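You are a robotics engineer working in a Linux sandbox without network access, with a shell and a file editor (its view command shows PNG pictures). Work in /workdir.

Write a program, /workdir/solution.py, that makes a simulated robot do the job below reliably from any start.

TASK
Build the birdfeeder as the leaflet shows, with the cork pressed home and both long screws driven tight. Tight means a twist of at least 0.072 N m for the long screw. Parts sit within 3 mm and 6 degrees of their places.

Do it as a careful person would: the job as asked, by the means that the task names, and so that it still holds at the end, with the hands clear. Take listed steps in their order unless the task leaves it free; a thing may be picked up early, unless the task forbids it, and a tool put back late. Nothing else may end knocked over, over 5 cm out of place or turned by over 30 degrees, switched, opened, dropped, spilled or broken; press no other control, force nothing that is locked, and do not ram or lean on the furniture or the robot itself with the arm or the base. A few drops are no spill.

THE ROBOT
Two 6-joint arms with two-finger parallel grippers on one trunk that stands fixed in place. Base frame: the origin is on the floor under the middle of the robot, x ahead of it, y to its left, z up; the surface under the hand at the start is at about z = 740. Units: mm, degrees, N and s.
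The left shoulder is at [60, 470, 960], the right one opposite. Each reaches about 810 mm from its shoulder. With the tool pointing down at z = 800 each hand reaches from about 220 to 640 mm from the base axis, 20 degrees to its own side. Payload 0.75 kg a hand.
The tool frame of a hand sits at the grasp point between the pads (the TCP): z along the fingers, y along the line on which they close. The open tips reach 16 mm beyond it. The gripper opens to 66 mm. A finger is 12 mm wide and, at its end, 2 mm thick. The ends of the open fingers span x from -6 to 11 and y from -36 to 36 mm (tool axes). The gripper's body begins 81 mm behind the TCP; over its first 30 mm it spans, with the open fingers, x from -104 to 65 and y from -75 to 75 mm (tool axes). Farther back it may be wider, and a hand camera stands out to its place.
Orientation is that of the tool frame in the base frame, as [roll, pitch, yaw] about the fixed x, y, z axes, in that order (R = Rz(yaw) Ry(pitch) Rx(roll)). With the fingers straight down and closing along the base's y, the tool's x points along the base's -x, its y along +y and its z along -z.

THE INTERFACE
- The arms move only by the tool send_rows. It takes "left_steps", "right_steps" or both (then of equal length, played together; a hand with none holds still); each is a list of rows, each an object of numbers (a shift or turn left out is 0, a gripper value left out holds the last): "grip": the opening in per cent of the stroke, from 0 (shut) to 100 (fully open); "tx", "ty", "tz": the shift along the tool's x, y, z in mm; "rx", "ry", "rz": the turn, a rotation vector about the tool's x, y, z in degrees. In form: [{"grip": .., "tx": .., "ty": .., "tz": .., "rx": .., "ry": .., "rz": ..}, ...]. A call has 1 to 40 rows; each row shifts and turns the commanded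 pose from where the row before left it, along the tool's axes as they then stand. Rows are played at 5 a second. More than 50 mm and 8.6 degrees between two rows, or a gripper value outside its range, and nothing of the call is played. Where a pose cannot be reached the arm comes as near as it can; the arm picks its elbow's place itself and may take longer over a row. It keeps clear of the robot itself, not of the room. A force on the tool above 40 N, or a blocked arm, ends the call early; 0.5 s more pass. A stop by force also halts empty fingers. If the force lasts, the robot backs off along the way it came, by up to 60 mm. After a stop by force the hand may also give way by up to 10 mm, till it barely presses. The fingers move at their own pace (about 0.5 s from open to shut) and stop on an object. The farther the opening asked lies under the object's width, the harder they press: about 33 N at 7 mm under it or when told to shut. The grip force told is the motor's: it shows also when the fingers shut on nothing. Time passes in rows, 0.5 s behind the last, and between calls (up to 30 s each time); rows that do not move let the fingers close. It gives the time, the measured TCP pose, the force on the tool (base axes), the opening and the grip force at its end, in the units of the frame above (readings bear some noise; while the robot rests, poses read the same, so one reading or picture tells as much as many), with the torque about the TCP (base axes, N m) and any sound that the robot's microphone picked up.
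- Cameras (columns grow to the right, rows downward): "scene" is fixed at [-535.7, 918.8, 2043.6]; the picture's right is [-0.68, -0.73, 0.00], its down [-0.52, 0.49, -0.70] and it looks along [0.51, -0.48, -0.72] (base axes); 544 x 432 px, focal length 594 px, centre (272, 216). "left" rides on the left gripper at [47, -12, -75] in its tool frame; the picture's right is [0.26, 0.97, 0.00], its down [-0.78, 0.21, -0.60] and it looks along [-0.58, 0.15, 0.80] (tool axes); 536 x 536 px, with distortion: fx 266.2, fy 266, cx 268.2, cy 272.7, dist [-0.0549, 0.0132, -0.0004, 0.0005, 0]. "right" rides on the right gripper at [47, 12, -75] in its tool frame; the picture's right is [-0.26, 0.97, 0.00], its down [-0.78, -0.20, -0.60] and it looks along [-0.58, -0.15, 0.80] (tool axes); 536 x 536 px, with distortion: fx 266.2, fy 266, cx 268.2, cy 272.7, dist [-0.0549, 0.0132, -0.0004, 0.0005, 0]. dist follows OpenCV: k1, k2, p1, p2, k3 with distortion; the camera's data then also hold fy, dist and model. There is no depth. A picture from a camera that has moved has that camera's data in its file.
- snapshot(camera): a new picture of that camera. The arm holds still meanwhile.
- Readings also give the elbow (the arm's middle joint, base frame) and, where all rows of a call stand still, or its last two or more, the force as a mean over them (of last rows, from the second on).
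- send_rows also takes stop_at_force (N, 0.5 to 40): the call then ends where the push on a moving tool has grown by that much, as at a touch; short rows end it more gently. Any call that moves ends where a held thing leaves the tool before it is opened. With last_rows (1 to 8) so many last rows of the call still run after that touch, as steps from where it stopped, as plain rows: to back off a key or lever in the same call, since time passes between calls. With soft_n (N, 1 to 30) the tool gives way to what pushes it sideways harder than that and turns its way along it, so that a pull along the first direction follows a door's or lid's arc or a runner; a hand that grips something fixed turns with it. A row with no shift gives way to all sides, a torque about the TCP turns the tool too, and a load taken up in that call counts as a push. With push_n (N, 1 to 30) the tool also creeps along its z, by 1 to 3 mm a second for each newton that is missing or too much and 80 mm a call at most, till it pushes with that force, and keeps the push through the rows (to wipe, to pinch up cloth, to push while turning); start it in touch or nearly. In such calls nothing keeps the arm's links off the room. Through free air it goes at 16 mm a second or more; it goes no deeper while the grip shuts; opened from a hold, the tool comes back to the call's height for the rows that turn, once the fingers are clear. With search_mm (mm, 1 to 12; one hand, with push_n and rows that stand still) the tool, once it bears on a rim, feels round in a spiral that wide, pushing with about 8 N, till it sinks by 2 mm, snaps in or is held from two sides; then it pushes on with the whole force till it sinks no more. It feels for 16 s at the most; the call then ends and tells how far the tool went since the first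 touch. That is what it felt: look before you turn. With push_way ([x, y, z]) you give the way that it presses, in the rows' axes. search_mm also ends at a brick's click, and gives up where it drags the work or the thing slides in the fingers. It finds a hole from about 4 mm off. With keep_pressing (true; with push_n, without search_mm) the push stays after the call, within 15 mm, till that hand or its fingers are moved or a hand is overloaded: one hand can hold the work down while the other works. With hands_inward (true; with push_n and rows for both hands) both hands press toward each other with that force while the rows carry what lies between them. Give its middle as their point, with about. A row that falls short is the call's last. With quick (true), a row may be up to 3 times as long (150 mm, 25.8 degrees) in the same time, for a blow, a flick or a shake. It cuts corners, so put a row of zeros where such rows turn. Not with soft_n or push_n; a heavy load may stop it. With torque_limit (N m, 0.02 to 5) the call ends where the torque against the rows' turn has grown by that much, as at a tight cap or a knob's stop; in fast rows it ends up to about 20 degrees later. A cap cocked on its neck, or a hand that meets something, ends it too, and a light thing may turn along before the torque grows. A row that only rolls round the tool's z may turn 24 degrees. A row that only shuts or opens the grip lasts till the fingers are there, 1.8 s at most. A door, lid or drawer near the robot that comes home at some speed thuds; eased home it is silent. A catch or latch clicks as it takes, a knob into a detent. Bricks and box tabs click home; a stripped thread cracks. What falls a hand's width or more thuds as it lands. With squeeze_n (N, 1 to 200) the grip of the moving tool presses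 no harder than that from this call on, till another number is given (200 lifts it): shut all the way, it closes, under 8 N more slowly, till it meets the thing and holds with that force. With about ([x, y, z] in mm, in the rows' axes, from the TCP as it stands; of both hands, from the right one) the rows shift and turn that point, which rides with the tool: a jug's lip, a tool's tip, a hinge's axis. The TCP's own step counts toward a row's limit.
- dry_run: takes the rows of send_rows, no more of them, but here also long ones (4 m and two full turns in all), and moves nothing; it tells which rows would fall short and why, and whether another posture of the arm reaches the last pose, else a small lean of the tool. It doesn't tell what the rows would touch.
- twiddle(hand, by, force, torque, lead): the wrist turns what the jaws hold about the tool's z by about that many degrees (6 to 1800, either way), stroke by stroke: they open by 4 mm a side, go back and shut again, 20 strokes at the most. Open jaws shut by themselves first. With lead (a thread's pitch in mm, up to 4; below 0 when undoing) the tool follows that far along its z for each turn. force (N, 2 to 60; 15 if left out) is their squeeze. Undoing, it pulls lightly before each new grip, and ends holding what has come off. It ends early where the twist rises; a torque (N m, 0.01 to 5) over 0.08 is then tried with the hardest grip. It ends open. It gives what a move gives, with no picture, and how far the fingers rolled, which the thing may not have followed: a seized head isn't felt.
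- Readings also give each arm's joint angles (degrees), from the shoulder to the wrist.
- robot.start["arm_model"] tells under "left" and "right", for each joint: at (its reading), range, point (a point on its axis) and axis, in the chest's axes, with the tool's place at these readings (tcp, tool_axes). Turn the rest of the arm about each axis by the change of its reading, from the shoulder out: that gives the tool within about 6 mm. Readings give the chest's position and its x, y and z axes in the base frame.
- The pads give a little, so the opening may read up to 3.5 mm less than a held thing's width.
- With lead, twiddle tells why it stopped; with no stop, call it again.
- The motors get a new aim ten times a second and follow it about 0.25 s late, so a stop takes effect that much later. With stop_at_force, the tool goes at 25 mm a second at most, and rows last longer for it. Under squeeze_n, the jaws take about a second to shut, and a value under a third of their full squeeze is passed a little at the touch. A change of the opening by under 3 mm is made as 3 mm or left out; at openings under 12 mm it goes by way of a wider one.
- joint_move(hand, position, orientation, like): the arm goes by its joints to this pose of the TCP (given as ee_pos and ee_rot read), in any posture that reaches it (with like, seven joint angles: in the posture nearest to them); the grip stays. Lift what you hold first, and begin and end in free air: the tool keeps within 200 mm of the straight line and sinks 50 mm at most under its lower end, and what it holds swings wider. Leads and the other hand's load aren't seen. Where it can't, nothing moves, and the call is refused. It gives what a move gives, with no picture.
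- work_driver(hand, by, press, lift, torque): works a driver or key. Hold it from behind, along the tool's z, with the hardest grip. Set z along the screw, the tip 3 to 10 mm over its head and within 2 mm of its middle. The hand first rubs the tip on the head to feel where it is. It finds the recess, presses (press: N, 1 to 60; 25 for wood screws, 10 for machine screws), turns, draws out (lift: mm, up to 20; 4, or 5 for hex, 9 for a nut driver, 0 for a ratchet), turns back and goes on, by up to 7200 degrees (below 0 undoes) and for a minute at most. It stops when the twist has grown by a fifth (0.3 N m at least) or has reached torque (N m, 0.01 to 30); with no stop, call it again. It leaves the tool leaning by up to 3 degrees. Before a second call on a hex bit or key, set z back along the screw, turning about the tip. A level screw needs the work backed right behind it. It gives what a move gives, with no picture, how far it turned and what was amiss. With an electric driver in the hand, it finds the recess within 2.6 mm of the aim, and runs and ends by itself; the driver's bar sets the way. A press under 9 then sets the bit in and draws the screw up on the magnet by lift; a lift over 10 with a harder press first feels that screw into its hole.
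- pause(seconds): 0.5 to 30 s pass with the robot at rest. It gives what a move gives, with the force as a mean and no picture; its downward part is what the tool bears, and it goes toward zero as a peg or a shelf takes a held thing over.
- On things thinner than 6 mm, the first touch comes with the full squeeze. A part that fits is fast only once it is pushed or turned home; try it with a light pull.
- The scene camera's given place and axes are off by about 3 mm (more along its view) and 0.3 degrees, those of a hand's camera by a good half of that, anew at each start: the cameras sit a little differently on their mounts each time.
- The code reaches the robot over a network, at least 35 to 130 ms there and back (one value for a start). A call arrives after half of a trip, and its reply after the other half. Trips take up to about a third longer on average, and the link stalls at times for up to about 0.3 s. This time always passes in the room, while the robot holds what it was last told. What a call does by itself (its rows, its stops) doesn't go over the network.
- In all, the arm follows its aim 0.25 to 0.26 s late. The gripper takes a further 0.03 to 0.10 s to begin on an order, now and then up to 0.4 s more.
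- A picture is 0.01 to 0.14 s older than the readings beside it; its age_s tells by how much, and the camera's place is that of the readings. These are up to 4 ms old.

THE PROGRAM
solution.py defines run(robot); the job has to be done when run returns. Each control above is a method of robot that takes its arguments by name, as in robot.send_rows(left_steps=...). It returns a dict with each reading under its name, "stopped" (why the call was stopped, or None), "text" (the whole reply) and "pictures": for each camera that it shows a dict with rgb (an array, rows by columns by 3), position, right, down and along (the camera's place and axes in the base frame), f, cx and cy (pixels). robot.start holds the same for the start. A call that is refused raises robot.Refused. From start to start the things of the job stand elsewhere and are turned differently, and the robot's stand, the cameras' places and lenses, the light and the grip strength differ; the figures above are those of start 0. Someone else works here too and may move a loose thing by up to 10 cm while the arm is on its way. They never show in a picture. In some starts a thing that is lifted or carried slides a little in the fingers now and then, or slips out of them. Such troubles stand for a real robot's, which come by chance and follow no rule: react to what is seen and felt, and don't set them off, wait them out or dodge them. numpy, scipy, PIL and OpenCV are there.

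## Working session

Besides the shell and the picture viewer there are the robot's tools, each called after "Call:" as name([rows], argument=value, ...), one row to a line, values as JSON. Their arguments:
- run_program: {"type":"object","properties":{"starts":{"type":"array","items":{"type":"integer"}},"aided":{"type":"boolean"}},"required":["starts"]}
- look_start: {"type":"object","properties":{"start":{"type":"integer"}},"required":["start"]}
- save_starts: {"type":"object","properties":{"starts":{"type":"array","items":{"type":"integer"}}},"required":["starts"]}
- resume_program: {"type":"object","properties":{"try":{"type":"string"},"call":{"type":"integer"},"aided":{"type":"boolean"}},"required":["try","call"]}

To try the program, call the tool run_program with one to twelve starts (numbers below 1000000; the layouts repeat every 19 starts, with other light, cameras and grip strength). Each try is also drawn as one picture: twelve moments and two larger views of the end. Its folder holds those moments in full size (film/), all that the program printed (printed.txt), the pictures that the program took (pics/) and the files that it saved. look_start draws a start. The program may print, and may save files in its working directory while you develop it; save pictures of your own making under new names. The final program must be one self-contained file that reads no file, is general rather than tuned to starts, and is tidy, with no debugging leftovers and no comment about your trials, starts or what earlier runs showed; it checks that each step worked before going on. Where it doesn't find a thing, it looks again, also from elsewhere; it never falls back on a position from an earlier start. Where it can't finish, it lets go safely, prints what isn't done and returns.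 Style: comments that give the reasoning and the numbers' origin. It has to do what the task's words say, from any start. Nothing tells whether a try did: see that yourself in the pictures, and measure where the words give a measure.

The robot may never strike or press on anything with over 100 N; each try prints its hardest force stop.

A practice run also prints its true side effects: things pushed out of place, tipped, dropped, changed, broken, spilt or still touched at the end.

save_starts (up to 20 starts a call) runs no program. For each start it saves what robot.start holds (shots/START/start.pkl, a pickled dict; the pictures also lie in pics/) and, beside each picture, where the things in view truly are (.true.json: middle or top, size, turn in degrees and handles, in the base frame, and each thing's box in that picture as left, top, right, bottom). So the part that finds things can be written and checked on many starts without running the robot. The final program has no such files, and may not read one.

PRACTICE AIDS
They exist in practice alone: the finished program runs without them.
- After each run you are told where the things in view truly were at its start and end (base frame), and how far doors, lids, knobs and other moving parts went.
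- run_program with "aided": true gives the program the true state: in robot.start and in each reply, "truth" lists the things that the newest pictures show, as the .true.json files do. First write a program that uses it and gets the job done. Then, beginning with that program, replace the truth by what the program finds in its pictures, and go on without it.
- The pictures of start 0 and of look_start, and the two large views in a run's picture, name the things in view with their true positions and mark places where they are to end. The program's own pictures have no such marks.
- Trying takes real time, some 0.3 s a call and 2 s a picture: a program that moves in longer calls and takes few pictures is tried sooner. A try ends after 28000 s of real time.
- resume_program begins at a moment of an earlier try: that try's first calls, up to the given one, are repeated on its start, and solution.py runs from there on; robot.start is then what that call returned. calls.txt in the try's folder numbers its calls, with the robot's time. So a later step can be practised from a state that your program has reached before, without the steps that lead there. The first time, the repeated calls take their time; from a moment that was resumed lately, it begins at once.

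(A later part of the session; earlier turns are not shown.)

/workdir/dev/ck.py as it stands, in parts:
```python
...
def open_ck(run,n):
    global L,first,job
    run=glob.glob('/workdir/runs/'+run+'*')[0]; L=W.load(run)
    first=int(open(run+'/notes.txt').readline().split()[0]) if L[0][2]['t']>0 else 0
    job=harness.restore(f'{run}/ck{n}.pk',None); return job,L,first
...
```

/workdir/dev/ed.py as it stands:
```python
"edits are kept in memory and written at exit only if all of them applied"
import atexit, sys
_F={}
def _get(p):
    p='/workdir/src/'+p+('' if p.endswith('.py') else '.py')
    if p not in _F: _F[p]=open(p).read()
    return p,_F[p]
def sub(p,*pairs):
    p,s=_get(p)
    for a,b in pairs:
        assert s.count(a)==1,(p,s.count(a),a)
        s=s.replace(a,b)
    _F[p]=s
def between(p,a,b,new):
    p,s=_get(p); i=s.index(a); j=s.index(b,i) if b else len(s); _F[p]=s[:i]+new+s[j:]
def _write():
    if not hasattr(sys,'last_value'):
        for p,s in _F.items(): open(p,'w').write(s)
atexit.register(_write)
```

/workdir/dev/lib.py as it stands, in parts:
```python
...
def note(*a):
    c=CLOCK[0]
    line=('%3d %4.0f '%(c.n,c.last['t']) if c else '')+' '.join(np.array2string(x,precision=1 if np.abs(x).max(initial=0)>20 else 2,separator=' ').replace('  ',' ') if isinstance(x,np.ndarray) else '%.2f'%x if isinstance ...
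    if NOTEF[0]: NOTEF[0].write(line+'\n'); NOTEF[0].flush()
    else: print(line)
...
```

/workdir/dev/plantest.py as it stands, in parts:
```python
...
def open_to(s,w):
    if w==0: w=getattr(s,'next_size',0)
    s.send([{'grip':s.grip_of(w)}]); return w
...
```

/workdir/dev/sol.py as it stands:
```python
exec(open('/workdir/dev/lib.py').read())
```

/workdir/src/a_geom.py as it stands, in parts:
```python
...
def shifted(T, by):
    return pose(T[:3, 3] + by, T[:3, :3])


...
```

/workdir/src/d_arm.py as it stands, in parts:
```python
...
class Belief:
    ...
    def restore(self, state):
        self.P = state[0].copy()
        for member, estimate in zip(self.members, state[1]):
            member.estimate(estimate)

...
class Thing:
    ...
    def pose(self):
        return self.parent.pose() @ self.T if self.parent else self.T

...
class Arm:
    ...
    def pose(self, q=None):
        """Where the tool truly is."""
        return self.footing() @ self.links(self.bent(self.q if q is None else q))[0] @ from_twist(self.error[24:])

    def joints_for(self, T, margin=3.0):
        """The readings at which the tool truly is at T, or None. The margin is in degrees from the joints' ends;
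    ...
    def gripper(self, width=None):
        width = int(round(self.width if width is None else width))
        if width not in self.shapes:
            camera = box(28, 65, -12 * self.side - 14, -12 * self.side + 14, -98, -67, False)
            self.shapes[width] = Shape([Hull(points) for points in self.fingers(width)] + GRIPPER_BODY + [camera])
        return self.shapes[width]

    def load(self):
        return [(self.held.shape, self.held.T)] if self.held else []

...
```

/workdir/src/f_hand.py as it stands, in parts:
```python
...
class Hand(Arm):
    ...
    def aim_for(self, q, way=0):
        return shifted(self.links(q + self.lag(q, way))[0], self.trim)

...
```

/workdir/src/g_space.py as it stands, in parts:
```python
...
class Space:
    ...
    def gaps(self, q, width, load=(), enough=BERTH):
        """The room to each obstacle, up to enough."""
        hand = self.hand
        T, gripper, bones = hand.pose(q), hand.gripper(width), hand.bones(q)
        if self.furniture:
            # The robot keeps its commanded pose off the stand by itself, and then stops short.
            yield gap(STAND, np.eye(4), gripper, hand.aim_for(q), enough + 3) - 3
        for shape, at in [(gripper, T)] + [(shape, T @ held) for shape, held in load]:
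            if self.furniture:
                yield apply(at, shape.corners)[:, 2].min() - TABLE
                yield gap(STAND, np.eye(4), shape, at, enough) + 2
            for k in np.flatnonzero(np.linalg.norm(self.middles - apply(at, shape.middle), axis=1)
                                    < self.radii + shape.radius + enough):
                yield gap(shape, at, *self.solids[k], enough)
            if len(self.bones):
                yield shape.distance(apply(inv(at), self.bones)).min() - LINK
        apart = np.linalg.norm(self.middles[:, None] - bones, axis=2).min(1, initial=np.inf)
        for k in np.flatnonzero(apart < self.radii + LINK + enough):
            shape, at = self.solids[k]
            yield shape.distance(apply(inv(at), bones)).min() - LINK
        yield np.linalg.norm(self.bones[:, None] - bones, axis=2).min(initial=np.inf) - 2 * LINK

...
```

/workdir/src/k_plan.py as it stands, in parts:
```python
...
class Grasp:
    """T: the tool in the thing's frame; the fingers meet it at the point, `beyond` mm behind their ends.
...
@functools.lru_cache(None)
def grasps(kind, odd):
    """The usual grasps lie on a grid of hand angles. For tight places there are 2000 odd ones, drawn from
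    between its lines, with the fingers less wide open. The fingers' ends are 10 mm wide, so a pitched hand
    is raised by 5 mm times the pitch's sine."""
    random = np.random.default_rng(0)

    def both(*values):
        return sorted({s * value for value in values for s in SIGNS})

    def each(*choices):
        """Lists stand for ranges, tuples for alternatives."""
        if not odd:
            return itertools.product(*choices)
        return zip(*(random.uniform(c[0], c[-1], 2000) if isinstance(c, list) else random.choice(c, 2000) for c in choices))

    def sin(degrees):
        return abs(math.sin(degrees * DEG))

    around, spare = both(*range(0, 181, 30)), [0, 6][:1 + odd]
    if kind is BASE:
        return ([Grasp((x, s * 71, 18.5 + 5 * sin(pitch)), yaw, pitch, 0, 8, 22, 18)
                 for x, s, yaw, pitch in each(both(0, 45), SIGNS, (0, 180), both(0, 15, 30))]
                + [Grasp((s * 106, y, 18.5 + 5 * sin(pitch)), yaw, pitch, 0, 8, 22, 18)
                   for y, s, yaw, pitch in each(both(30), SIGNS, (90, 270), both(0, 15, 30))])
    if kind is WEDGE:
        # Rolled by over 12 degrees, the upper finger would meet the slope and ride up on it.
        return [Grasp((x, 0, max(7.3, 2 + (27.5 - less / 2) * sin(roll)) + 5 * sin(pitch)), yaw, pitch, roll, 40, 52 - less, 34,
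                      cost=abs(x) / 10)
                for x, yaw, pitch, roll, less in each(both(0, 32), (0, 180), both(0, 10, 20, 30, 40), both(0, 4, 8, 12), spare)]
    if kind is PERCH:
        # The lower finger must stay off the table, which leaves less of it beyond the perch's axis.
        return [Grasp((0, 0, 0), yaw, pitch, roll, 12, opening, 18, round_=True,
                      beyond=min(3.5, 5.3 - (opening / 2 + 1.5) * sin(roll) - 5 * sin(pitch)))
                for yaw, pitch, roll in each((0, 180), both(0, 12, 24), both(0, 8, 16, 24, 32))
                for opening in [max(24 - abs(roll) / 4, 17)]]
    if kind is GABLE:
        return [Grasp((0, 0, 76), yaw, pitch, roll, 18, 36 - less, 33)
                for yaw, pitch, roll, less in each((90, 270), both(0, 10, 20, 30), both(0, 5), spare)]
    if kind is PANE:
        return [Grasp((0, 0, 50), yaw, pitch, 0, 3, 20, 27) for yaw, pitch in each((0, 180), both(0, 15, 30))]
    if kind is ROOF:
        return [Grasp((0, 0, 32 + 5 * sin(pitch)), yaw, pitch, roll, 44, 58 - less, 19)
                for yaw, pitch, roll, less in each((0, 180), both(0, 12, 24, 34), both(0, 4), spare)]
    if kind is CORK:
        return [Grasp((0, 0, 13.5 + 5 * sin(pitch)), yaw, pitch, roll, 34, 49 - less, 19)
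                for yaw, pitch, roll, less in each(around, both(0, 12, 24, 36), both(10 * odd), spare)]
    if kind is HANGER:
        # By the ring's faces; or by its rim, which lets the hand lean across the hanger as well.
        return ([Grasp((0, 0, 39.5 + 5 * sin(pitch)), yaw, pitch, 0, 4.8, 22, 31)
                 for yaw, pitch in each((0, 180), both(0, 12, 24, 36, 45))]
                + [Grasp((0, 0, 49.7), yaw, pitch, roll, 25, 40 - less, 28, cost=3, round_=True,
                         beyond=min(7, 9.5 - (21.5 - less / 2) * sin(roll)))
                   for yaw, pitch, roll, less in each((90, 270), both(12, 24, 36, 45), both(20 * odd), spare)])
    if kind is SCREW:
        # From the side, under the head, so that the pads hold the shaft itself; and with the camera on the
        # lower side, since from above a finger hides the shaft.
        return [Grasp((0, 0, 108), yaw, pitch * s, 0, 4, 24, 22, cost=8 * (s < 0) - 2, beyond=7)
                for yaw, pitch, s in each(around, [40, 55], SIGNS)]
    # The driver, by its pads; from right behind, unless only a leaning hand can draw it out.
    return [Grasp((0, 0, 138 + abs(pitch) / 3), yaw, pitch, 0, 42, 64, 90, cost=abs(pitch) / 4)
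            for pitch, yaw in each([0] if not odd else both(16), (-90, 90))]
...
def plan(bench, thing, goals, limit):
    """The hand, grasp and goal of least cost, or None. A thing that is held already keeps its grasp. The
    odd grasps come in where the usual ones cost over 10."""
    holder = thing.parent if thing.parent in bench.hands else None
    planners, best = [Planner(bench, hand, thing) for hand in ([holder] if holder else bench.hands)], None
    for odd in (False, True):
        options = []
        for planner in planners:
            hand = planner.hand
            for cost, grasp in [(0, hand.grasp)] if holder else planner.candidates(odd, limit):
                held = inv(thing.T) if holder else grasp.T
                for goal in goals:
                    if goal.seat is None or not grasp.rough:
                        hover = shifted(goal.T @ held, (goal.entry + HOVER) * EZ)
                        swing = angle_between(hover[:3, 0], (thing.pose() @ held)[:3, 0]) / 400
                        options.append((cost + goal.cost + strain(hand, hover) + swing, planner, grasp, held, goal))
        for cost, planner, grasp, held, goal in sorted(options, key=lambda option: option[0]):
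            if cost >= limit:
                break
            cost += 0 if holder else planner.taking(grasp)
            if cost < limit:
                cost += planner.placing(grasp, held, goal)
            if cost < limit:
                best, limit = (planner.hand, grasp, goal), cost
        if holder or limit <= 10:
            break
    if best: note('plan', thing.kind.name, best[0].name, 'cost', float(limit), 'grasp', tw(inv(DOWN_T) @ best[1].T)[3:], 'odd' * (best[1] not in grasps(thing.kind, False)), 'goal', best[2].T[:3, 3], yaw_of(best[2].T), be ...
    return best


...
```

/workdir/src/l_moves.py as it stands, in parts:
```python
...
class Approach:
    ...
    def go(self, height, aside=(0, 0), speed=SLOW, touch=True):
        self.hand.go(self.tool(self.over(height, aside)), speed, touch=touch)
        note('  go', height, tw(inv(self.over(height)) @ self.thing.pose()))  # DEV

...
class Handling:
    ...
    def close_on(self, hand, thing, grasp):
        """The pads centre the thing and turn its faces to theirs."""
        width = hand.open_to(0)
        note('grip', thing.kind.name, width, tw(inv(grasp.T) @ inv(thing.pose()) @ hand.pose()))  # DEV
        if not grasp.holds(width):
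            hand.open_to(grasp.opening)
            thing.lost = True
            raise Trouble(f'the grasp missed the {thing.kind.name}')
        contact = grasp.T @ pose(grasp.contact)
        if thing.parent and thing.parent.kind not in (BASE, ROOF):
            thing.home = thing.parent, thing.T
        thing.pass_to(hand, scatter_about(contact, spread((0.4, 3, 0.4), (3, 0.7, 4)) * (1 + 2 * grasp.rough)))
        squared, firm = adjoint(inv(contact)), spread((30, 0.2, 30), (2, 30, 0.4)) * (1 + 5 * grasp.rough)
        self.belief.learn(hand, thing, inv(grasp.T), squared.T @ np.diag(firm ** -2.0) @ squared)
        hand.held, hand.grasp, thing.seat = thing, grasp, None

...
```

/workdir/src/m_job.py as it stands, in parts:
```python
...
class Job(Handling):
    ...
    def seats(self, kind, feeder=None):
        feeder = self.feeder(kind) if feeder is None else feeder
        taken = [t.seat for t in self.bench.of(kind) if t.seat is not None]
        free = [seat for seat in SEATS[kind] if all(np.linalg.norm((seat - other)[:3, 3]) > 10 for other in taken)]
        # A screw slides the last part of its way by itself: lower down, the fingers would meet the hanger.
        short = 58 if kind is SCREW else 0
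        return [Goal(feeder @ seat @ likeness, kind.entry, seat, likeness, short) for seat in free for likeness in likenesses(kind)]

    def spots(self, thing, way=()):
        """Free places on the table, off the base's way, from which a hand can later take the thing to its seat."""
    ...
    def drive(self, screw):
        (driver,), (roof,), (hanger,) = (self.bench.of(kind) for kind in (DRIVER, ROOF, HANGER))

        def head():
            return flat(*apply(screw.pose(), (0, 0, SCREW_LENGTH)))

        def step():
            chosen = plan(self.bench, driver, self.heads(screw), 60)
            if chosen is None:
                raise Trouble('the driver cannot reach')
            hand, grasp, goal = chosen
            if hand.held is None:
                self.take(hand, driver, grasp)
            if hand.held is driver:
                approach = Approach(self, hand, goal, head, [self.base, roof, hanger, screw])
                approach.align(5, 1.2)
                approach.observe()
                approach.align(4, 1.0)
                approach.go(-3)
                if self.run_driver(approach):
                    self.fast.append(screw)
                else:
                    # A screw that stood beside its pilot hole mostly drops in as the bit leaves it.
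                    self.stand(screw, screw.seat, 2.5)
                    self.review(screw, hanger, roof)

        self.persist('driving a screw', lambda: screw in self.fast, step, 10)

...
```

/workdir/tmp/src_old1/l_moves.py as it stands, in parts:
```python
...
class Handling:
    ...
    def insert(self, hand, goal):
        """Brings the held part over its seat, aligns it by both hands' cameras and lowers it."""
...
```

```bash
cd /workdir; for s in 83 84; do echo == $s; grep " drive \|=====.*driving\|head" runs/030_start$s/notes.txt | sed 's/drive None//' | cut -c1-130 | awk '/=====/{c=0} {c++; if(c<=2||1) print}' | head -50; done; python dev/tr.py 030_start83 505 590 screw | grep -o "^[0-9]* send.*drive.*||.*\|^[0-9]*.*=====.*" | sed 's/drive None.*||/drive ||/' | cut -c1-140 | head -40
```

```text
== 83
505 1193 head [-0.05 -0.07 -2.44 0.44 -0.24 0. ] [0.42 0.42 1.57 0.24 0.49 0.17]
507 1198 head [-0.01 0.03 -1.78 -0.16 -0.08 0. ] [0.31 0.3 0.58 0.22 0.35 0.14]
507 1198 ===== driving a screw
526 1247  [-0.07, 0.19, 0.11] [5.5, 4.8, 11.5] 2.32 [ 0.57 -1.5 -1.3 -1.22 -0.97 -0.02]
527 1250  [-0.07, 0.22, 0.12] [2.9, 0.3, 11.9] 2.63 [-0.16 -0.67 -1.6 -1.32 -1.07 -0.02]
528 1252  [-0.05, 0.19, 0.13] [1.3, 0.6, 13.8] 2.65 [-0.14 -0.99 -1.62 -1.63 -1.26 -0.02]
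530 1253 ===== driving a screw
540 1269  [-0.12, 0.11, 0.01] [4.8, 3.5, 10.3] 2.12 [ 1.21 -1.54 -1.25 -1.31 -1.05 -0.03]
541 1272  [-0.14, 0.11, 0.03] [4.1, 3.6, 12.1] 2.54 [ 0.67 -1.49 -1.67 -1.51 -1.14 -0.04]
542 1274  [-0.12, 0.11, 0.01] [4.1, 3.5, 10.7] 2.54 [ 0.44 -1.07 -1.67 -1.62 -1.24 -0.04]
544 1276 ===== driving a screw
553 1290  [-0.15, 0.11, 0.01] [5.1, 4.0, 10.2] 2.57 [ 0.31 -2.19 -1.95 -1.43 -0.96 -0.01]
554 1292  [-0.12, 0.14, -0.01] [4.4, 4.7, 9.8] 2.48 [ 0.24 -2.04 -1.86 -1.63 -1.15 -0.01]
555 1295  [-0.11, 0.12, 0.05] [3.4, 2.3, 13.8] 2.49 [-0.09 -1.62 -1.86 -1.74 -1.25 -0.01]
557 1296 ===== driving a screw
567 1312  [-0.16, 0.12, -0.02] [6.6, 4.9, 9.8] 2.63 [ 0.61 -0.36 -2.05 -1.16 -0.95 -0.08]
568 1314  [-0.16, 0.11, -0.05] [2.5, 2.8, 10.1] 2.64 [ 0.38 -0.14 -2.05 -1.26 -1.05 -0.08]
569 1317  [-0.12, 0.17, 0.02] [4.2, 3.2, 10.7] 2.74 [ 0.15 0.08 -2.16 -1.37 -1.15 -0.08]
571 1318 ===== driving a screw
580 1332  [-0.09, 0.18, 0.1] [6.4, 4.8, 8.6] 5.65 [ 0.51 -2.12 -3.1 -1.16 -0.78 0.05]
581 1335  [0.07, 0.04, 0.03] [6.6, 6.1, 8.9] 7.58 [ 0.39 -1.93 -5.03 -1.57 -1.06 0.05]
582 1338  [0.16, -0.13, 0.17] [8.5, 5.7, 9.7] 9.39 [ 0.43 -1.79 -6.84 -1.78 -1.26 0.04]
583 1340  [0.08, -0.29, 0.41] [3.5, 2.1, 7.8] 9.83 [ 0.39 -1.32 -7.28 -2.17 -1.09 1.02]
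584 1342 ===== driving a screw
595 1363  [-0.37, 0.11, -0.03] [7.4, 9.3, 11.0] 4.97 [ 0.33 -0.56 -3.1 -0.76 -0.95 -0.01]
596 1366  [-0.26, 0.08, -0.01] [7.0, 10.7, 11.1] 6.67 [ 0.8 -0.58 -4.8 -0.76 -1.16 -0.02]
597 1368  [-0.02, 0.06, 0.06] [7.2, 9.7, 9.7] 8.10 [ 0.52 -0.85 -6.23 -0.97 -1.45 -0.13]
598 1371  [-0.19, -0.06, 0.4] [6.8, 9.8, 11.7] 9.44 [ 0.67 0.54 -7.57 -1.36 -1.38 1.06]
== 84
514 1231 head [ 0.  -0.01 -2.1 -0.03 0.07 0. ] [0.31 0.3 0.45 0.25 0.23 0.14]
517 1238 head [-0.01 -0.06 -0.68 0.22 -0.29 -0. ] [0.3 0.3 0.5 0.2 0.19 0.14]
517 1238 ===== driving a screw
538 1294  [-0.06, -0.02, -0.03] [5.5, 4.5, 9.2] 2.70 [ 1.26 -2.05 -2.19 -1.26 -1.18 0.1 ]
539 1297  [-0.1, 0.02, -0.03] [4.7, 3.4, 8.4] 2.78 [ 0.7 -1.71 -2.27 -1.46 -1.26 0.12]
540 1300  [-0.12, 0.02, -0.03] [3.4, 3.7, 11.0] 2.78 [ 0.26 -1.57 -2.27 -1.57 -1.35 0.14]
542 1301 ===== driving a screw
553 1319  [-0.11, -0.02, -0.06] [3.9, 5.3, 10.7] 2.57 [ 1.77 -1.78 -0.23 -1.38 -1.21 -0.14]
554 1322  [-0.01, -0.15, -0.06] [2.4, 3.7, 6.3] 2.77 [ 1.13 -1.15 -0.42 -1.49 -1.3 -0.12]
555 1324  [-0.12, 0.01, -0.03] [3.8, 5.0, 11.7] 2.87 [ 0.69 -1.02 -0.52 -1.59 -1.4 -0.11]
557 1326 ===== driving a screw
568 1344  [0.13, -0.21, -0.06] [5.2, 5.6, 8.5] 4.35 [ 1.87 -2.36 -2.01 -1.47 -1.21 0.16]
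569 1347  [0.09, -0.23, -0.06] [5.3, 5.1, 9.1] 6.64 [ 1.76 -1.9 -4.3 -1.79 -1.49 0.22]
570 1349  [0.17, -0.27, -0.08] [5.9, 5.1, 9.5] 8.46 [ 2.05 -1.99 -6.12 -1.79 -1.59 0.25]
571 1352  [-0.28, -0.35, 0.51] [5.7, 5.3, 10.2] 9.93 [ 1.65 0.55 -7.59 -1.92 -1.6  1.38]
572 1353 ===== driving a screw
584 1377  [-0.09, 0.08, -0.02] [7.4, 9.0, 8.8] 6.24 [ 0.99 -0.19 -3.52 -1.05 -0.62 0.11]
585 1379  [0.02, 0.04, -0.08] [6.5, 8.7, 8.7] 7.83 [ 0.9 -0.11 -5.11 -1.25 -0.71 0.15]
586 1382  [0.08, -0.06, -0.09] [7.3, 7.7, 7.3] 9.12 [ 1.04 0.15 -6.4 -1.46 -0.79 0.09]
587 1384  [-0.17, -0.12, 0.3] [5.3, 7.9, 10.2] 10.96 [ 1.38 0.13 -8.24 -1.88 -0.7  1.44]
507 snap  see r hanger MOVED 0 > 616 [-1.69 1.86 -0.01 0.08 -0.06 0.32]; head [-0.01 0.03 -1.78 -0.16 -0.08 0. ] [0.31 0.3 0.58 0.22 0.35 0.
526 send drive || scr(-75 -1 80 y-90 t0) scr(73 1 82 y13 t1)
527 send drive || scr(-75 -1 80 y-90 t0) scr(73 0 82 y-1 t1)
528 send drive || scr(-75 -1 80 y-90 t0) scr(73 -1 82 y-83 t0)
530 snap ===== driving a screw; plan driver right cost 0.03 grasp [ 0. 0. 90.] goal [ 333.9 -235. 887. ] 90.00 0.00 
540 send drive || scr(-75 -1 80 y-90 t0) scr(73 0 82 y63 t1)
541 send drive || scr(-75 -1 80 y-90 t0) scr(73 0 82 y23 t1)
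542 send drive || scr(-75 -1 80 y-90 t0) scr(74 0 82 y-89 t1)
544 snap ===== driving a screw; plan driver right cost 0.03 grasp [ 0. 0. 90.] goal [ 334.3 -234.7 887.7] 90.00 0.00 
553 send drive || scr(-75 -1 80 y-90 t0) scr(74 0 82 y64 t1)
554 send drive || scr(-75 -1 80 y-90 t0) scr(74 0 82 y55 t1)
555 send drive || scr(-75 -1 80 y-90 t0) scr(74 0 82 y29 t1)
557 snap ===== driving a screw; plan driver right cost 0.03 grasp [ 0. 0. 90.] goal [ 334.2 -234.8 887.2] 90.00 0.00 
567 send drive || scr(-75 -1 80 y-90 t0) scr(74 -1 82 y21 t1)
568 send drive || scr(-75 -1 80 y-90 t0) scr(74 -1 82 y-12 t1)
569 send drive || scr(-75 -1 80 y-90 t0) scr(74 -1 82 y-90 t1)
571 snap ===== driving a screw; plan driver right cost 0.03 grasp [ 0. 0. 90.] goal [ 334.2 -234.8 885.4] 90.00 0.00 
580 send drive || scr(-75 -1 80 y-90 t0) scr(75 0 79 y-43 t0)
581 send drive || scr(-75 -1 80 y-90 t0) scr(75 0 77 y-60 t0)
582 send drive || scr(-75 -1 80 y-90 t0) scr(75 0 75 y-51 t0)
583 send heard click; drive || scr(-75 -1 80 y-90 t0) scr(75 0 75 y-49 t0)
584 send ===== driving a screw; plan driver right cost 0.26 grasp [ 0. 0. 90.] goal [335. -85. 886.1] 90.00 0.00 || scr(-74 1 80 y89 t0) scr
```

```bash
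cd /workdir; cat > tmp/e.py <<'EOF'
exec(open('dev/ed.py').read())
sub('k_plan.py',('''def grasps(kind, odd):
    """The usual grasps lie on a grid of hand angles. For tight places there are 2000 odd ones, drawn from
    between its lines, with the fingers less wide open. The fingers' ends are 10 mm wide, so a pitched hand
    is raised by 5 mm times the pitch's sine."""
    random = np.random.default_rng(0)
''','''def grasps(kind, odd=0):
    """The usual grasps lie on a grid of hand angles. For tight places there are as many odd ones as asked for,
    drawn from between its lines, with the fingers less wide open. The fingers' ends are 10 mm wide, so a
    pitched hand is raised by 5 mm times the pitch's sine."""
    random = np.random.default_rng(odd)
'''),
("random.uniform(c[0], c[-1], 2000) if isinstance(c, list) else random.choice(c, 2000)","random.uniform(c[0], c[-1], odd) if isinstance(c, list) else random.choice(c, odd)"),
("[0, 6][:1 + odd]","[0, 6] if odd else [0]"),
("both(10 * odd)","both(10 if odd else 0)"),("both(20 * odd)","both(20 if odd else 0)"),
("""        return [Grasp((0, 0, 0), yaw, pitch, roll, 12, opening, 18, round_=True,
                      beyond=min(3.5, 5.3 - (opening / 2 + 1.5) * sin(roll) - 5 * sin(pitch)))
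                for yaw, pitch, roll in each((0, 180), both(0, 12, 24), both(0, 8, 16, 24, 32))
                for opening in [max(24 - abs(roll) / 4, 17)]]
""","""        return [Grasp((0, 0, 0), yaw, pitch, roll, 12, opening, 18, cost=max(2 - beyond, 0) ** 2, beyond=beyond, round_=True)
                for yaw, pitch, roll in each((0, 180), both(0, 12, 24), both(0, 8, 16, 24, 32))
                for opening in [max(24 - abs(roll) / 3.5, 17)]
                for beyond in [min(3.5, 5.3 - (opening / 2 + 1.5) * sin(roll) - 5 * sin(pitch))]]
"""),
("""odd grasps come in where the usual ones cost over 10.\"\"\"""","""odd grasps come in where the usual ones cost over 10, and ten times as many where none takes the thing.\"\"\""""),
("    for odd in (False, True):\n","    for odd in (0, 2000, 20000):\n"),
("if holder or limit <= 10:","if holder or limit <= 10 or odd and options:"),
("not in grasps(thing.kind, False)","not in grasps(thing.kind, 0)"))
import re
s=open('src/m_job.py').read(); s=re.sub(r'grasps\((\w+), False\)',r'grasps(\1)',s); open('src/m_job.py','w').write(s)
sub('m_job.py',("lambda: screw in self.fast, step, 10)","lambda: screw in self.fast, step, 14)"))
sub('g_space.py',("shape, at, enough) + 2","shape, at, enough) + 4"))
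sub('l_moves.py',("""        width = hand.open_to(0)
        note(""","""        if thing.kind is PERCH and grasp.contact[2] > TIP[2] - 2.5:
            # The lower finger is all but on the table. Nearly shut, it lets the hand come down past the perch's axis.
            hand.open_to(13.5)
            hand.go(thing.pose() @ grasp.T @ pose(3.5 * EZ), SLOW, touch=True)
        width = hand.open_to(0)
        note("""))
EOF
python tmp/e.py; grep -n "grasps(" src/*.py | grep -v "^src/k_plan.py.*def" | cut -c1-150; cat > tmp/t.py <<'EOF'
import sys; sys.path.insert(0,'/workdir/dev')
from ck import *
for run,n in (('029_start66',113),('030_start85',166)):
    job,L,first=open_ck(run,n)
    t=[t for t in job.bench.of(PERCH) if t.seat is None][0]; h=job.bench.left
    T0=t.T.copy(); print(T0[:3,3])
    for dx in (0,-2,-4):
        t0=time.time(); t.T=shifted(T0,dx*EX); print(dx,plan(job.bench,t,job.seats(PERCH),60) is not None,time.time()-t0)
job,L,first=open_ck('030_start97',297); t,=job.bench.of(CORK)
t0=time.time(); print(plan(job.bench,t,job.seats(CORK),15) is not None,time.time()-t0)
t0=time.time(); print(plan(job.bench,t,job.spots(t),60) is not None,time.time()-t0)
import resource; print(resource.getrusage(0).ru_maxrss//1024)
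EOF
python tmp/t.py
```

```text
src/k_plan.py:186:        costs = [(grasp.cost + strain(self.hand, self.thing.pose() @ grasp.T), grasp) for grasp in grasps(self.thing.kind, odd)]
src/k_plan.py:239:    if best: note('plan', thing.kind.name, best[0].name, 'cost', float(limit), 'grasp', tw(inv(DOWN_T) @ best[1].T)[3:], 'odd' * (be
src/m_job.py:36:        for hand, grasp in itertools.product(self.bench.hands, grasps(kind)):
src/m_job.py:160:            for grasp in grasps(BASE):
src/m_job.py:310:        hand, grasp = self.bench.right, grasps(DRIVER)[0]
[179.31 228.   746.  ]
plan perch left cost 15.85 grasp [ -0.5 44.2 174.4] odd goal [246.4 -4.3 755.9] 89.87 0
0 True 1.7401726245880127
plan perch left cost 20.68 grasp [ -7.8 48.2 171.8] odd goal [246.4 -4.3 755.9] 89.87 0
-2 True 1.3049697875976562
-4 False 12.149914026260376
[180.67 229.31 746.  ]
plan perch left cost 18.14 grasp [ -8.2 43.3 173.2] odd goal [432.5 -3.3 755.9] -90.69 0
0 True 1.7844910621643066
plan perch left cost 21.24 grasp [ -8.  45.9 172.4] odd goal [432.5 -3.3 755.9] -90.69 0
-2 True 1.366870403289795
-4 False 12.166251182556152
False 0.7226686477661133
plan cork right cost 15.15 grasp [ -0.21 -10.6  6.25] odd goal [ 405. -200. 740.] 0.00 0.00
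True 2.245269536972046
269
```

```bash
cd /workdir; cat > tmp/t.py <<'EOF'
import sys; sys.path.insert(0,'/workdir/dev')
from ck import *
import re
for run in sorted(glob.glob('/workdir/runs/029_*')+glob.glob('/workdir/runs/030_*')):
    cks=sorted(int(f.split('ck')[-1][:-3]) for f in glob.glob(run+'/ck*.pk'))
    if not cks: continue
    job=harness.restore(f'{run}/ck{cks[0]}.pk',None)
    L=W.load(run); tr={}
    for l in L[:cks[0]+1]:
        for t in l[2].get('truth',[]) or []:
            tr.setdefault(t['name'],{})[tuple(np.round(np.array(t.get('middle',t.get('top'))[:2])/20))]=np.array(t.get('middle',t.get('top')))
    out=[]
    for kind,name in ((PERCH,'feeder perch'),(PANE,'clear pane'),(BASE,'feeder base'),(ROOF,'green feeder roof'),(SCREW,'long screw')):
        t=min(job.bench.of(kind),key=lambda t:t.pose()[0,3]); p=t.pose()[:3,3]
        if name in tr:
            q=min(tr[name].values(),key=lambda q:np.linalg.norm(q[:2]-p[:2])); out+=list((p-q)[:2])
    print(run[-11:],np.round(out).astype(int),np.round(job.bench.left.error[:12],1))
    del L
EOF
python tmp/t.py
```

```text
Traceback (most recent call last):
  File "/workdir/tmp/t.py", line 11, in <module>
    tr.setdefault(t['name'],{})[tuple(np.round(np.array(t.get('middle',t.get('top'))[:2])/20))]=np.array(t.get('middle',t.get('top')))
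                                                        ~~~~~~~~~~~~~~~~~~~~~~~~~~~~^^^^
TypeError: 'NoneType' object is not subscriptable
```

```bash
cd /workdir; sed -n 1,29p dev/tr.py | grep -n "truth\|middle\|\['" | head -5; sed -i "s/np.array(t.get('middle',t.get('top'))\[:2\])/np.array(P(t)[:2])/; s/=np.array(t.get('middle',t.get('top')))/=np.array(P(t))/; s/^import re/P=lambda t: next(v for k,v in t.items() if isinstance(v,list) and len(v)==3)/" tmp/t.py; python tmp/t.py
```

```text
1:"python dev/tr.py RUN first last names [all]: notes merged with the truth (centre in the base's true frame or, with @, the room's)"
7:first=int(N[0].split()[0]) if L[0][2]['t']>0 else 0
14:    name,k,r=L[n-first]; tr=r.get('truth',[])
16:        if t['name']=='feeder base': base=t
21:            if nm.strip('@') in t['name'] and 'yaw' in t and 'driver' not in t['name'].replace(nm.strip('@'),'') :
029_start57 [ 2  0 -2  2 -1  2  0  1  1  1] [-0.5  0.1  0.4  0.6  0.4 -2.9 -0.   0.  -0.   0.   0.  -0. ]
029_start65 [ 0 -6 -5 -8  0 -8 -4 -6 -1 -8] [-0.3  0.1 -0.2  3.2 -1.   1.4  0.  -0.  -0.   0.   0.   0. ]
029_start66 [-9  0 -8  0 -7  0 -6 -1 -5 -2] [-1.4  0.1  0.   4.   2.5  0.4 -0.  -0.   0.   0.   0.  -0. ]
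029_start69 [-3 -3 -2 -3 -4 -3 -4 -3 -1 -5] [-0.4  0.1 -0.1  1.8  1.   2.7  0.  -0.   0.   0.  -0.  -0. ]
029_start71 [ 0  1 -7  5 -1 10  3  4  2  3] [-0.   0.1  0.2  0.2 -0.2  0.   0.  -0.   0.   0.   0.  -0. ]
029_start72 [-2 -2 -2 -2 -2 -2 -1 -2  1 -2] [-0.3  0.1 -0.2  1.   1.8 -0.8  0.   0.   0.  -0.  -0.1  0. ]
029_start74 [ -1  -1 -11   0  -1   1  -1   0   0  -2] [-0.4  0.1 -0.2  1.7  0.9 -0.1  0.  -0.   0.  -0.   0.   0. ]
029_start76 [-1  0 -2  1 -2  0 -1 -1  0 -2] [-0.5 -0.   0.3  0.7  0.5 -3.1  0.1 -0.   0.   0.1  0.  -0. ]
029_start78 [13 -1  6 -3  4 -4  3 -2  5 -4] [-0.2  0.3 -0.4  1.5 -1.3 -0.9  0.  -0.   0.   0.  -0.  -0. ]
029_start79 [ 0  0  0  0  0  0  1 -1  2 -4] [-0.8 -0.2 -0.   2.4 -0.   1.8 -0.   0.  -0.   0.   0.   0. ]
029_start80 [-133  293    0    3    4    2    6    1    7    2] [-0.8  0.1  0.2  1.9  0.2 -2.7 -0.   0.  -0.   0.  -0.   0. ]
030_start81 [3 5 2 5 4 4 6 3 8 2] [-0.2  0.   0.4 -1.  -0.8 -2.6  0.  -0.   0.   0.   0.1 -0. ]
030_start82 [-4  4 -3  2 -2  3  1  2  2  0] [ 0.3 -0.1  0.3 -2.   0.5 -1.9  0.  -0.   0.   0.   0.  -0. ]
030_start83 [-2 -1 -6 -1 -3 -2 -4 -1 -2 -7] [-1.  -0.4  0.1  3.8  0.6  1.9 -0.   0.  -0.   0.1 -0.  -0. ]
030_start84 [ 1 -5  2 -8 -1 -9 -5 -6 -1 -9] [-0.2 -0.  -0.1  3.1 -1.   1.6  0.  -0.1  0.  -0.   0.  -0. ]
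030_start85 [-7  1 -7  0 -6  0 -5 -1 -4 -2] [-1.4  0.2  0.1  4.1  2.6  0.5  0.  -0.  -0.1  0.   0.   0. ]
030_start86 [ 8 -2  7 -5  4 -5  1 -3  4 -7] [ 0.9  0.1 -0.6 -1.4 -2.2  0.4  0.  -0.   0.  -0.1 -0.  -0. ]
030_start87 [ 3  0  2  0  2  1  2  0  4 -1] [ 0.4 -0.2  0.1 -1.1 -1.4  1.4  0.  -0.   0.   0.  -0.   0. ]
030_start88 [-4 13 -4 -3 -4 -2 -3 -3 -1 -5] [-0.4 -0.1  0.   1.8  0.9  2.5 -0.  -0.  -0.   0.1  0.   0. ]
030_start95 [  1 -10  -2   1  -1   1  -1   1   1  -1] [-0.5 -0.1  0.4  0.6  0.4 -2.8  0.   0.   0.   0.   0.  -0. ]
030_start97 [ 7 -4  4 -3  2 -3  2 -2  4 -5] [-0.2  0.1 -0.2  1.5 -1.4 -0.7  0.  -0.   0.   0.   0.  -0. ]
030_start99 [ 2  3 -1  2  3  2  5  0  7  2] [-0.9  0.2  0.1  2.   0.3 -2.9 -0.   0.   0.   0.  -0.   0. ]
```

```bash
cd /workdir; cat > tmp/t.py <<'EOF'
import sys; sys.path.insert(0,'/workdir/dev')
from ck import *
for run,n in (('029_start66',113),('030_start85',166)):
    job,L,first=open_ck(run,n)
    t=[t for t in job.bench.of(PERCH) if t.seat is None][0]; h=job.bench.left
    for yaw in (0,180):
      for roll in (16,20,24,28,32):
        out=[]
        for pitch in (-24,-12,0,12,24):
          best=None
          for s in SIGNS:
            op=max(24-roll/3.5,17); be=min(3.5, 5.3 - (op / 2 + 1.5) * math.sin(roll*DEG) - 5 * abs(math.sin(pitch*DEG)))
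            g=Grasp((0,0,0),yaw,pitch,s*roll,12,op,18,beyond=be); T=t.pose()@g.T; q=h.joints_for(T)
            if q is None or T[0,2]>0: continue
            G=h.gripper(op); best='%5.1f/%5.1f'%(gap(STAND,np.eye(4),G,h.aim_for(q),25),gap(STAND,np.eye(4),G,T,25))
          out.append(best)
        print(yaw,roll,out)
EOF
python tmp/t.py
```

```text
0 16 ['-15.6/-15.2', '-13.4/-14.7', '-13.1/-15.4', '-12.5/-15.6', '-12.0/-15.8']
0 20 ['-12.5/-11.8', ' -8.1/ -9.5', ' -7.7/-10.3', ' -7.0/-10.4', ' -6.6/-10.5']
0 24 [' -9.4/ -8.5', ' -3.0/ -4.2', ' -2.5/ -5.1', ' -1.8/ -5.1', ' -4.6/ -5.6']
0 28 [' -6.4/ -5.8', '  1.7/ -2.2', '  2.1/ -2.6', '  3.0/ -2.2', ' -1.8/ -2.2']
0 32 [' -2.9/ -2.4', '  3.3/ -0.4', '  4.8/ -0.8', '  6.5/ -0.2', '  0.5/  0.0']
180 16 ['-14.0/-16.4', '-11.7/-14.6', '-12.0/-14.4', '-12.1/-13.6', '-13.2/-12.9']
180 20 ['-11.6/-13.4', ' -5.7/ -9.4', ' -6.1/ -9.2', ' -6.3/ -8.4', ' -7.9/ -7.6']
180 24 [' -9.1/-10.3', ' -0.1/ -4.1', ' -0.3/ -4.0', ' -0.5/ -3.7', ' -5.0/ -3.7']
180 28 [' -7.4/ -7.5', '  2.2/ -2.1', '  3.4/ -2.4', '  2.3/ -2.0', ' -1.7/ -1.4']
180 32 [' -4.1/ -4.4', '  5.2/ -0.3', '  5.1/ -0.6', '  3.9/ -0.2', '  1.5/  0.3']
0 16 ['-15.7/-15.2', '-13.5/-13.3', '-13.1/-14.1', '-12.4/-14.3', '-11.9/-14.4']
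0 20 ['-12.1/-11.8', ' -8.1/ -8.1', ' -7.6/ -9.0', ' -6.9/ -9.1', ' -6.4/ -9.2']
0 24 [' -9.6/ -8.5', ' -2.9/ -2.8', ' -2.5/ -3.7', ' -1.7/ -3.8', ' -4.1/ -5.2']
0 28 [' -6.7/ -4.9', '  1.8/ -0.9', '  2.3/ -1.3', '  3.1/ -0.9', ' -2.6/ -2.2']
0 32 [' -3.1/ -1.4', '  3.6/  0.8', '  4.9/  0.4', '  6.6/  1.1', '  0.6/  0.8']
180 16 ['-13.7/-16.4', '-11.4/-13.2', '-11.8/-13.0', '-12.0/-12.2', '-13.1/-11.5']
180 20 ['-11.4/-13.4', ' -5.4/ -8.0', ' -5.9/ -7.9', ' -6.1/ -7.0', ' -7.8/ -6.4']
180 24 [' -9.1/-10.3', '  0.2/ -2.7', ' -0.0/ -2.9', ' -0.2/ -2.5', ' -4.8/ -3.9']
180 28 [' -6.5/ -7.4', '  2.8/ -0.8', '  4.0/ -1.1', '  2.7/ -0.7', ' -2.1/ -0.4']
180 32 [' -4.9/ -3.8', '  4.8/  0.9', '  5.7/  0.7', '  4.4/  1.0', '  1.2/  1.5']
```

```bash
cd /workdir; echo '{"troubles":6,"resume":["030_start85/ck166.pk","029_start66/ck113.pk"],"stop":"the gable"}' > tmp/cfg.json
```

```text
(no output)
```

Call:
resume_program(try="030_start85", call=166, aided=true)

```text
start 85: the program ran to its end; ended at 689 s after 153 calls; force stops 0; side effects: none; picture: runs/031_start85/film.png
truly, at the start (base frame, mm): feeder base middle [366.0, -57.0, 754.0], turned -94.0 degrees; seed wedge middle [198.0, 43.0, 756.0], turned -91.0 degrees; feeder gable middle [414.0, 361.0, 790.0], turned -69.0 degrees; clear pane middle [410.0, 215.0, 782.0], turned -90.0 degrees; feeder perch middle [188.0, 228.0, 746.0], turned -92.0 degrees; feeder gable middle [259.0, 395.0, 790.0], turned -65.0 degrees; clear pane middle [470.0, 215.0, 782.0], turned -90.0 degrees; feeder perch middle [323.0, 230.0, 746.0], turned -92.0 degrees; green feeder roof middle [251.0, -312.0, 761.0], turned -89.0 degrees; feeder hanger middle [408.0, -365.0, 771.0], turned -74.0 degrees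; filler cork middle [418.0, -236.0, 752.0], turned -179.0 degrees; long screw middle [480.0, -210.0, 812.0], turned -90.0 degrees; long screw middle [480.0, -260.0, 812.0], turned -90.0 degrees; electric cross screwdriver middle [479.0, -382.0, 899.0], turned -90.0 degrees; way bar (green end pushed in: it drives in; red: o middle [474.0, -382.0, 848.0], slid to 5.0 (shut -5.0, open 5.0); cross screwdriver middle [480.0, -466.0, 841.0], turned -90.0 degrees
truly, at the end (base frame, mm): feeder base middle [345.0, -1.0, 754.0], turned -91.0 degrees; seed wedge middle [346.0, -1.0, 772.0], turned -91.0 degrees; feeder gable middle [414.0, 361.0, 790.0], turned -69.0 degrees; clear pane middle [410.0, 215.0, 782.0], turned -90.0 degrees; feeder perch middle [191.0, 228.0, 746.0], turned -92.0 degrees; feeder gable middle [259.0, 395.0, 790.0], turned -65.0 degrees; clear pane middle [470.0, 215.0, 782.0], turned -90.0 degrees; feeder perch middle [252.0, 0.0, 756.0], turned -91.0 degrees; green feeder roof middle [251.0, -312.0, 761.0], turned -89.0 degrees; feeder hanger middle [408.0, -365.0, 771.0], turned -74.0 degrees; filler cork middle [418.0, -236.0, 752.0], turned -179.0 degrees; long screw middle [480.0, -210.0, 812.0], turned -90.0 degrees; long screw middle [480.0, -260.0, 812.0], turned -90.0 degrees; cross screwdriver middle [480.0, -466.0, 841.0], turned -90.0 degrees; electric cross screwdriver middle [479.0, -382.0, 899.0], turned -90.0 degrees; way bar (green end pushed in: it drives in; red: o middle [474.0, -382.0, 848.0], slid to 5.0 (shut -5.0, open 5.0)
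truly, parts that move: way bar (green end pushed in: it drives in; red: o slides from -5 (shut) to 5 (open) mm: 5 at the start, 5 to 5 on the way, 5 at the end; electric cross screwdriver shaft turns from 0 (shut) to 360 (open) degrees: 0 at the start, 0 to 0 on the way, 0 at the end
resumed 030_start85/ck166.pk
the perch: the grasp missed the perch
the perch: the grasp missed the perch
the perch: the grasp missed the perch
the perch: the perch is lost
the perch: the grasp missed the perch
the perch: the grasp missed the perch
stopped by cfg
calls 319 sim 689 real 190 cpu 32 MB 311
```

Call:
resume_program(try="029_start66", call=113, aided=true)

```text
start 66: the program ran to its end; ended at 545 s after 103 calls; force stops 0; side effects: none; picture: runs/032_start66/film.png
truly, at the start (base frame, mm): feeder base middle [366.0, -57.0, 754.0], turned -94.0 degrees; seed wedge middle [198.0, 43.0, 756.0], turned -91.0 degrees; feeder gable middle [414.0, 361.0, 790.0], turned -69.0 degrees; clear pane middle [410.0, 215.0, 782.0], turned -90.0 degrees; feeder perch middle [188.0, 228.0, 746.0], turned -92.0 degrees; feeder gable middle [259.0, 395.0, 790.0], turned -65.0 degrees; clear pane middle [470.0, 215.0, 782.0], turned -90.0 degrees; feeder perch middle [324.0, 230.0, 746.0], turned -92.0 degrees; green feeder roof middle [251.0, -312.0, 761.0], turned -89.0 degrees; feeder hanger middle [408.0, -365.0, 771.0], turned -74.0 degrees; filler cork middle [418.0, -236.0, 752.0], turned -179.0 degrees; long screw middle [480.0, -210.0, 812.0], turned -90.0 degrees; long screw middle [480.0, -260.0, 812.0], turned -90.0 degrees; electric cross screwdriver middle [479.0, -383.0, 899.0], turned -90.0 degrees; way bar (green end pushed in: it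 drives in; red: o middle [474.0, -383.0, 848.0], slid to 5.0 (shut -5.0, open 5.0); cross screwdriver middle [480.0, -466.0, 841.0], turned -90.0 degrees
truly, at the end (base frame, mm): feeder base middle [349.0, -5.0, 754.0], turned -90.0 degrees; seed wedge middle [348.0, -5.0, 772.0], turned -90.0 degrees; feeder gable middle [414.0, 361.0, 790.0], turned -69.0 degrees; clear pane middle [410.0, 215.0, 782.0], turned -90.0 degrees; feeder perch middle [180.0, 228.0, 746.0], turned -92.0 degrees; feeder gable middle [259.0, 395.0, 790.0], turned -65.0 degrees; clear pane middle [470.0, 215.0, 782.0], turned -90.0 degrees; feeder perch middle [442.0, -6.0, 756.0], turned 90.0 degrees; green feeder roof middle [251.0, -312.0, 761.0], turned -89.0 degrees; feeder hanger middle [408.0, -365.0, 771.0], turned -74.0 degrees; filler cork middle [418.0, -236.0, 752.0], turned -179.0 degrees; long screw middle [480.0, -210.0, 812.0], turned -90.0 degrees; long screw middle [480.0, -260.0, 812.0], turned -90.0 degrees; cross screwdriver middle [480.0, -466.0, 841.0], turned -90.0 degrees; electric cross screwdriver middle [479.0, -383.0, 899.0], turned -90.0 degrees; way bar (green end pushed in: it drives in; red: o middle [474.0, -383.0, 848.0], slid to 5.0 (shut -5.0, open 5.0)
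truly, parts that move: way bar (green end pushed in: it drives in; red: o slides from -5 (shut) to 5 (open) mm: 5 at the start, 5 to 5 on the way, 5 at the end; electric cross screwdriver shaft turns from 0 (shut) to 360 (open) degrees: 0 at the start, 0 to 0 on the way, 0 at the end
resumed 029_start66/ck113.pk
the perch: the grasp missed the perch
the perch: the grasp missed the perch
the perch: it is out of reach
the perch: the perch is lost
the perch: it is out of reach
the perch: it is out of reach
stopped by cfg
calls 216 sim 545 real 264 cpu 154 MB 326
```

```bash
cd /workdir; grep -v "slide\|=====" runs/031_start85/notes.txt | head -24 | cut -c1-140; cat > tmp/t.py <<'EOF'
import sys; sys.path.insert(0,'/workdir/dev')
import wrap as W, glob, numpy as np
for run,first,a,b in (('031_start85',166,171,186),('032_start66',113,118,132)):
    L=W.load('/workdir/runs/'+run)
    for n in range(a,b):
        c,arg,r=L[n-first][:3]
        p=[next(v for v in t.values() if isinstance(v,list) and len(v)==3) for t in r.get('truth',[]) if 'perch' in t['name']]
        print(n,c,len(arg.get('left_steps',[])),r.get('left_ee_pos'),r.get('left_grip_width'),r.get('left_force'),[x for x in p if x[0]<220],r['text'].split('\n')[0][:150] if 'short' in r['text'] or 'reach' in r['text'] else '')
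EOF
python tmp/t.py
```

```text
166  392 plan perch left cost 16.22 grasp [ -1.1 43.4 174.5] odd goal [370. 520. 746.] 90.00 0.00
169  412   see l perch  496 [-1.51 -0.4  0.03 0.  0.  -0.02]
171  414   see l perch  426 [-0.11 0.04 0.04 0.  -0.  0.01]
171  414   settle [17.7 1.1 31.8]
173  420   settle [-0.72 0.98 -1.24]
174  421   settle [5.08 0.32 9.26]
176  425   settle [ 4.39 -1.02 6.18]
177  427   settle [ 4.  -0.64 4.79]
181  434 grip perch 0.00 [-2.03 0.87 -6.02 -0.14 0.06 -0.14]
182  435 TROUBLE the perch the grasp missed the perch
187  445 still perch 0.53
187  445 plan perch left cost 19.92 grasp [ -4.5 46.8 173. ] odd goal [432.4 -2.9 755.9] -90.70 0
189  450   see l perch  504 [ 0.19 -0.48 -0.01 -0.  -0.  0.07]
191  453   see l perch  421 [ 0.03 -0.14 0.03 0.  -0.  0.01]
191  453   settle [16.4 -3. 23. ]
193  458   settle [-2.16 1.24 -1.4 ]
194  461   settle [2.9 1.25 4. ]
195  463   settle [2.38 1.14 4.33]
196  465   settle [2.31 0.87 4.1 ]
200  472 grip perch 0.00 [ 0.51 0.51 -5.48 -0.36 -0.28 0.23]
201  473 TROUBLE the perch the grasp missed the perch
208  486 still perch 0.51
208  486 plan perch left cost 19.39 grasp [ -3.7 45.3 173.5] odd goal [432.5 -2.8 755.9] -90.72 0
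210  492   see l perch  489 [-0.59 -0.08 0.03 0.  0.  0.05]
171 snapshot 0 None None None [[188.0, 228.0, 746.0]] 
172 joint_move 0 [218.9, 223.2, 801.7] 17.3 [-2.6, 3.0, 1.8] [[188.0, 228.0, 746.0]] 
173 send_rows 24 [200.2, 223.3, 768.6] 17.3 [-0.6, 1.4, -1.2] [[188.0, 228.0, 746.0]] 
174 send_rows 10 [197.4, 223.2, 763.3] 17.3 [1.5, -1.0, 4.1] [[188.0, 228.0, 746.0]] t: 421.2
175 joint_move 0 [197.8, 222.2, 763.0] 17.3 [2.5, -2.0, 0.6] [[188.0, 228.0, 746.0]] 
176 send_rows 11 [196.6, 221.8, 760.3] 17.3 [-2.6, 3.0, 1.1] [[188.0, 228.0, 746.0]] 
177 send_rows 9 [196.2, 222.2, 758.9] 17.3 [-0.5, 0.0, -2.3] [[188.0, 228.0, 746.0]] 
178 send_rows 9 [196.0, 222.2, 758.7] 17.3 [-3.0, 4.5, -0.4] [[188.0, 228.0, 746.0]] 
179 send_rows 1 [196.3, 221.7, 759.0] 13.3 [-2.6, 3.7, -0.5] [[188.0, 228.0, 746.0]] 
180 send_rows 10 [194.9, 221.0, 758.1] 13.3 [-1.8, -0.7, -0.9] [[188.0, 228.0, 746.0]] 
181 send_rows 1 [195.7, 220.6, 759.0] 0.0 [-0.7, 1.4, 0.8] [[188.0, 228.0, 746.0]] 
182 send_rows 1 [196.0, 220.4, 758.8] 17.1 [0.1, -0.2, -0.8] [[188.0, 228.0, 746.0]] 
183 send_rows 11 [223.2, 215.7, 801.5] 17.1 [2.0, -2.8, -0.2] [[188.0, 228.0, 746.0]] 
184 send_rows 17 [290.9, 234.2, 1057.4] 66.0 [-5.0, 4.6, -4.5] [[188.0, 228.0, 746.0]] 
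185 snapshot 0 None None None [[188.0, 228.0, 746.0]] 
118 joint_move 0 [218.1, 221.1, 802.7] 17.3 [0.6, -0.6, 0.2] [[188.0, 228.0, 746.0]] 
119 send_rows 24 [198.9, 223.7, 769.2] 17.3 [-2.5, 2.7, -1.0] [[188.0, 228.0, 746.0]] 
120 send_rows 10 [196.9, 224.1, 765.1] 17.3 [1.3, -1.8, 4.4] [[188.0, 228.0, 746.0]] t: 325.1
121 joint_move 0 [197.2, 223.5, 764.6] 17.3 [0.8, -1.0, 0.4] [[188.0, 228.0, 746.0]] 
122 send_rows 12 [196.7, 223.1, 763.6] 17.3 [2.6, -1.9, 2.9] [[188.0, 228.0, 746.0]] t: 326.8
123 joint_move 0 [197.5, 222.0, 763.1] 17.3 [0.3, -0.9, 2.4] [[188.0, 228.0, 746.0]] 
124 send_rows 11 [196.6, 222.4, 761.8] 17.3 [-0.3, 1.5, 2.5] [[188.0, 228.0, 746.0]] t: 328.8
125 joint_move 0 [197.1, 221.2, 761.2] 17.3 [2.9, -1.6, 1.1] [[188.0, 228.0, 746.0]] 
126 send_rows 10 [197.0, 220.7, 761.0] 17.3 [2.9, -1.7, 2.7] [[188.0, 228.0, 746.0]] t: 330.3
127 send_rows 1 [197.0, 220.8, 760.9] 13.3 [2.1, -1.7, 2.5] [[188.0, 228.0, 746.0]] 
128 joint_move 0 [197.0, 219.8, 759.6] 13.3 [1.8, -1.1, 1.5] [[188.0, 228.0, 746.0]] 
129 send_rows 12 [195.8, 220.6, 758.1] 13.3 [1.2, -1.0, 3.6] [[188.0, 228.0, 746.0]] t: 332.9
130 send_rows 1 [195.0, 220.6, 758.9] 0.0 [-1.1, 2.4, 7.8] [[188.0, 228.0, 746.0]] 
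131 send_rows 1 [195.7, 220.1, 757.5] 17.0 [2.2, -1.3, 3.9] [[188.0, 228.0, 746.0]] 
```

```bash
cd /workdir; cat > tmp/t.py <<'EOF'
import sys; sys.path.insert(0,'/workdir/dev')
import wrap as W, glob, numpy as np
L=W.load('/workdir/runs/031_start85'); print(L[174-166][2]['text'][-900:]); 
L=W.load('/workdir/runs/032_start66'); print(L[122-113][2]['text'][-500:])
EOF
python tmp/t.py; python dev/ov.py 031_start85 171 370 >/dev/null 2>&1; ls runs/031_start85/film | head -20; grep -n "dry_run" -r dev/*.py | head -5 | cut -c1-200
```

```text
t: 421.2
left_ee_pos: [197.4, 223.2, 763.3]
left_ee_rot: [-155.6, -1.1, 83.1]
left_force: [1.5, -1.0, 4.1]
left_wrist_torque: [0.17, 0.05, 0.01]
left_grip_width: 17.3
left_gripper_force: 0.0
left_joint angles: [50.0, 26.3, 0.0, 122.8, 20.0, 51.7, -62.1]
left_elbow: [179.9, 327.4, 1203.1]
left hand out of reach, approached as far as the arm can: row 4 (row 4: the arm would meet the robot's body; short by 3.0 mm and 0.0 degrees)
right_ee_pos: [398.3, -109.8, 905.7]
right_ee_rot: [-179.9, 30.9, -30.3]
right_force: [1.3, 1.1, -0.3]
right_wrist_torque: [0.01, -0.03, -0.01]
right_grip_width: 65.8
right_gripper_force: 0.1
right_joint angles: [35.9, 39.4, 0.0, 65.5, 28.0, 88.7, -117.9]
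right_elbow: [252.0, -331.9, 1154.1]
left joints allow a turn about the tool's z of: [0.0, -10.0]
chest position: [0.1, -0.1, 960.1]
chest axes: [[1.0, 0.0, 0.0], [0.0, 1.0, 0.0], [0.0, 0.0, 1.0]]
obot's body; short by 3.0 mm and 0.0 degrees)
right_ee_pos: [363.5, -105.7, 875.3]
right_ee_rot: [-178.8, 33.9, -118.8]
right_force: [-0.2, 0.0, 0.1]
right_wrist_torque: [-0.01, -0.01, -0.02]
right_grip_width: 65.7
right_gripper_force: 0.0
right_joint angles: [47.5, 15.0, 0.0, 115.1, 21.7, 17.7, -32.2]
right_elbow: [150.9, -369.8, 1234.0]
left joints allow a turn about the tool's z of: [0.0, -10.0]
chest position: [-0.0, 0.1, 960.0]
chest axes: [[1.0, 0.0, 0.0], [0.0, 1.0, 0.0], [0.0, 0.0, 1.0]]
00_0s.png
01_32s.png
02_60s.png
03_84s.png
04_146s.png
05_183s.png
06_235s.png
07_301s.png
08_378s.png
09_454s.png
10_567s.png
11_689s.png
```

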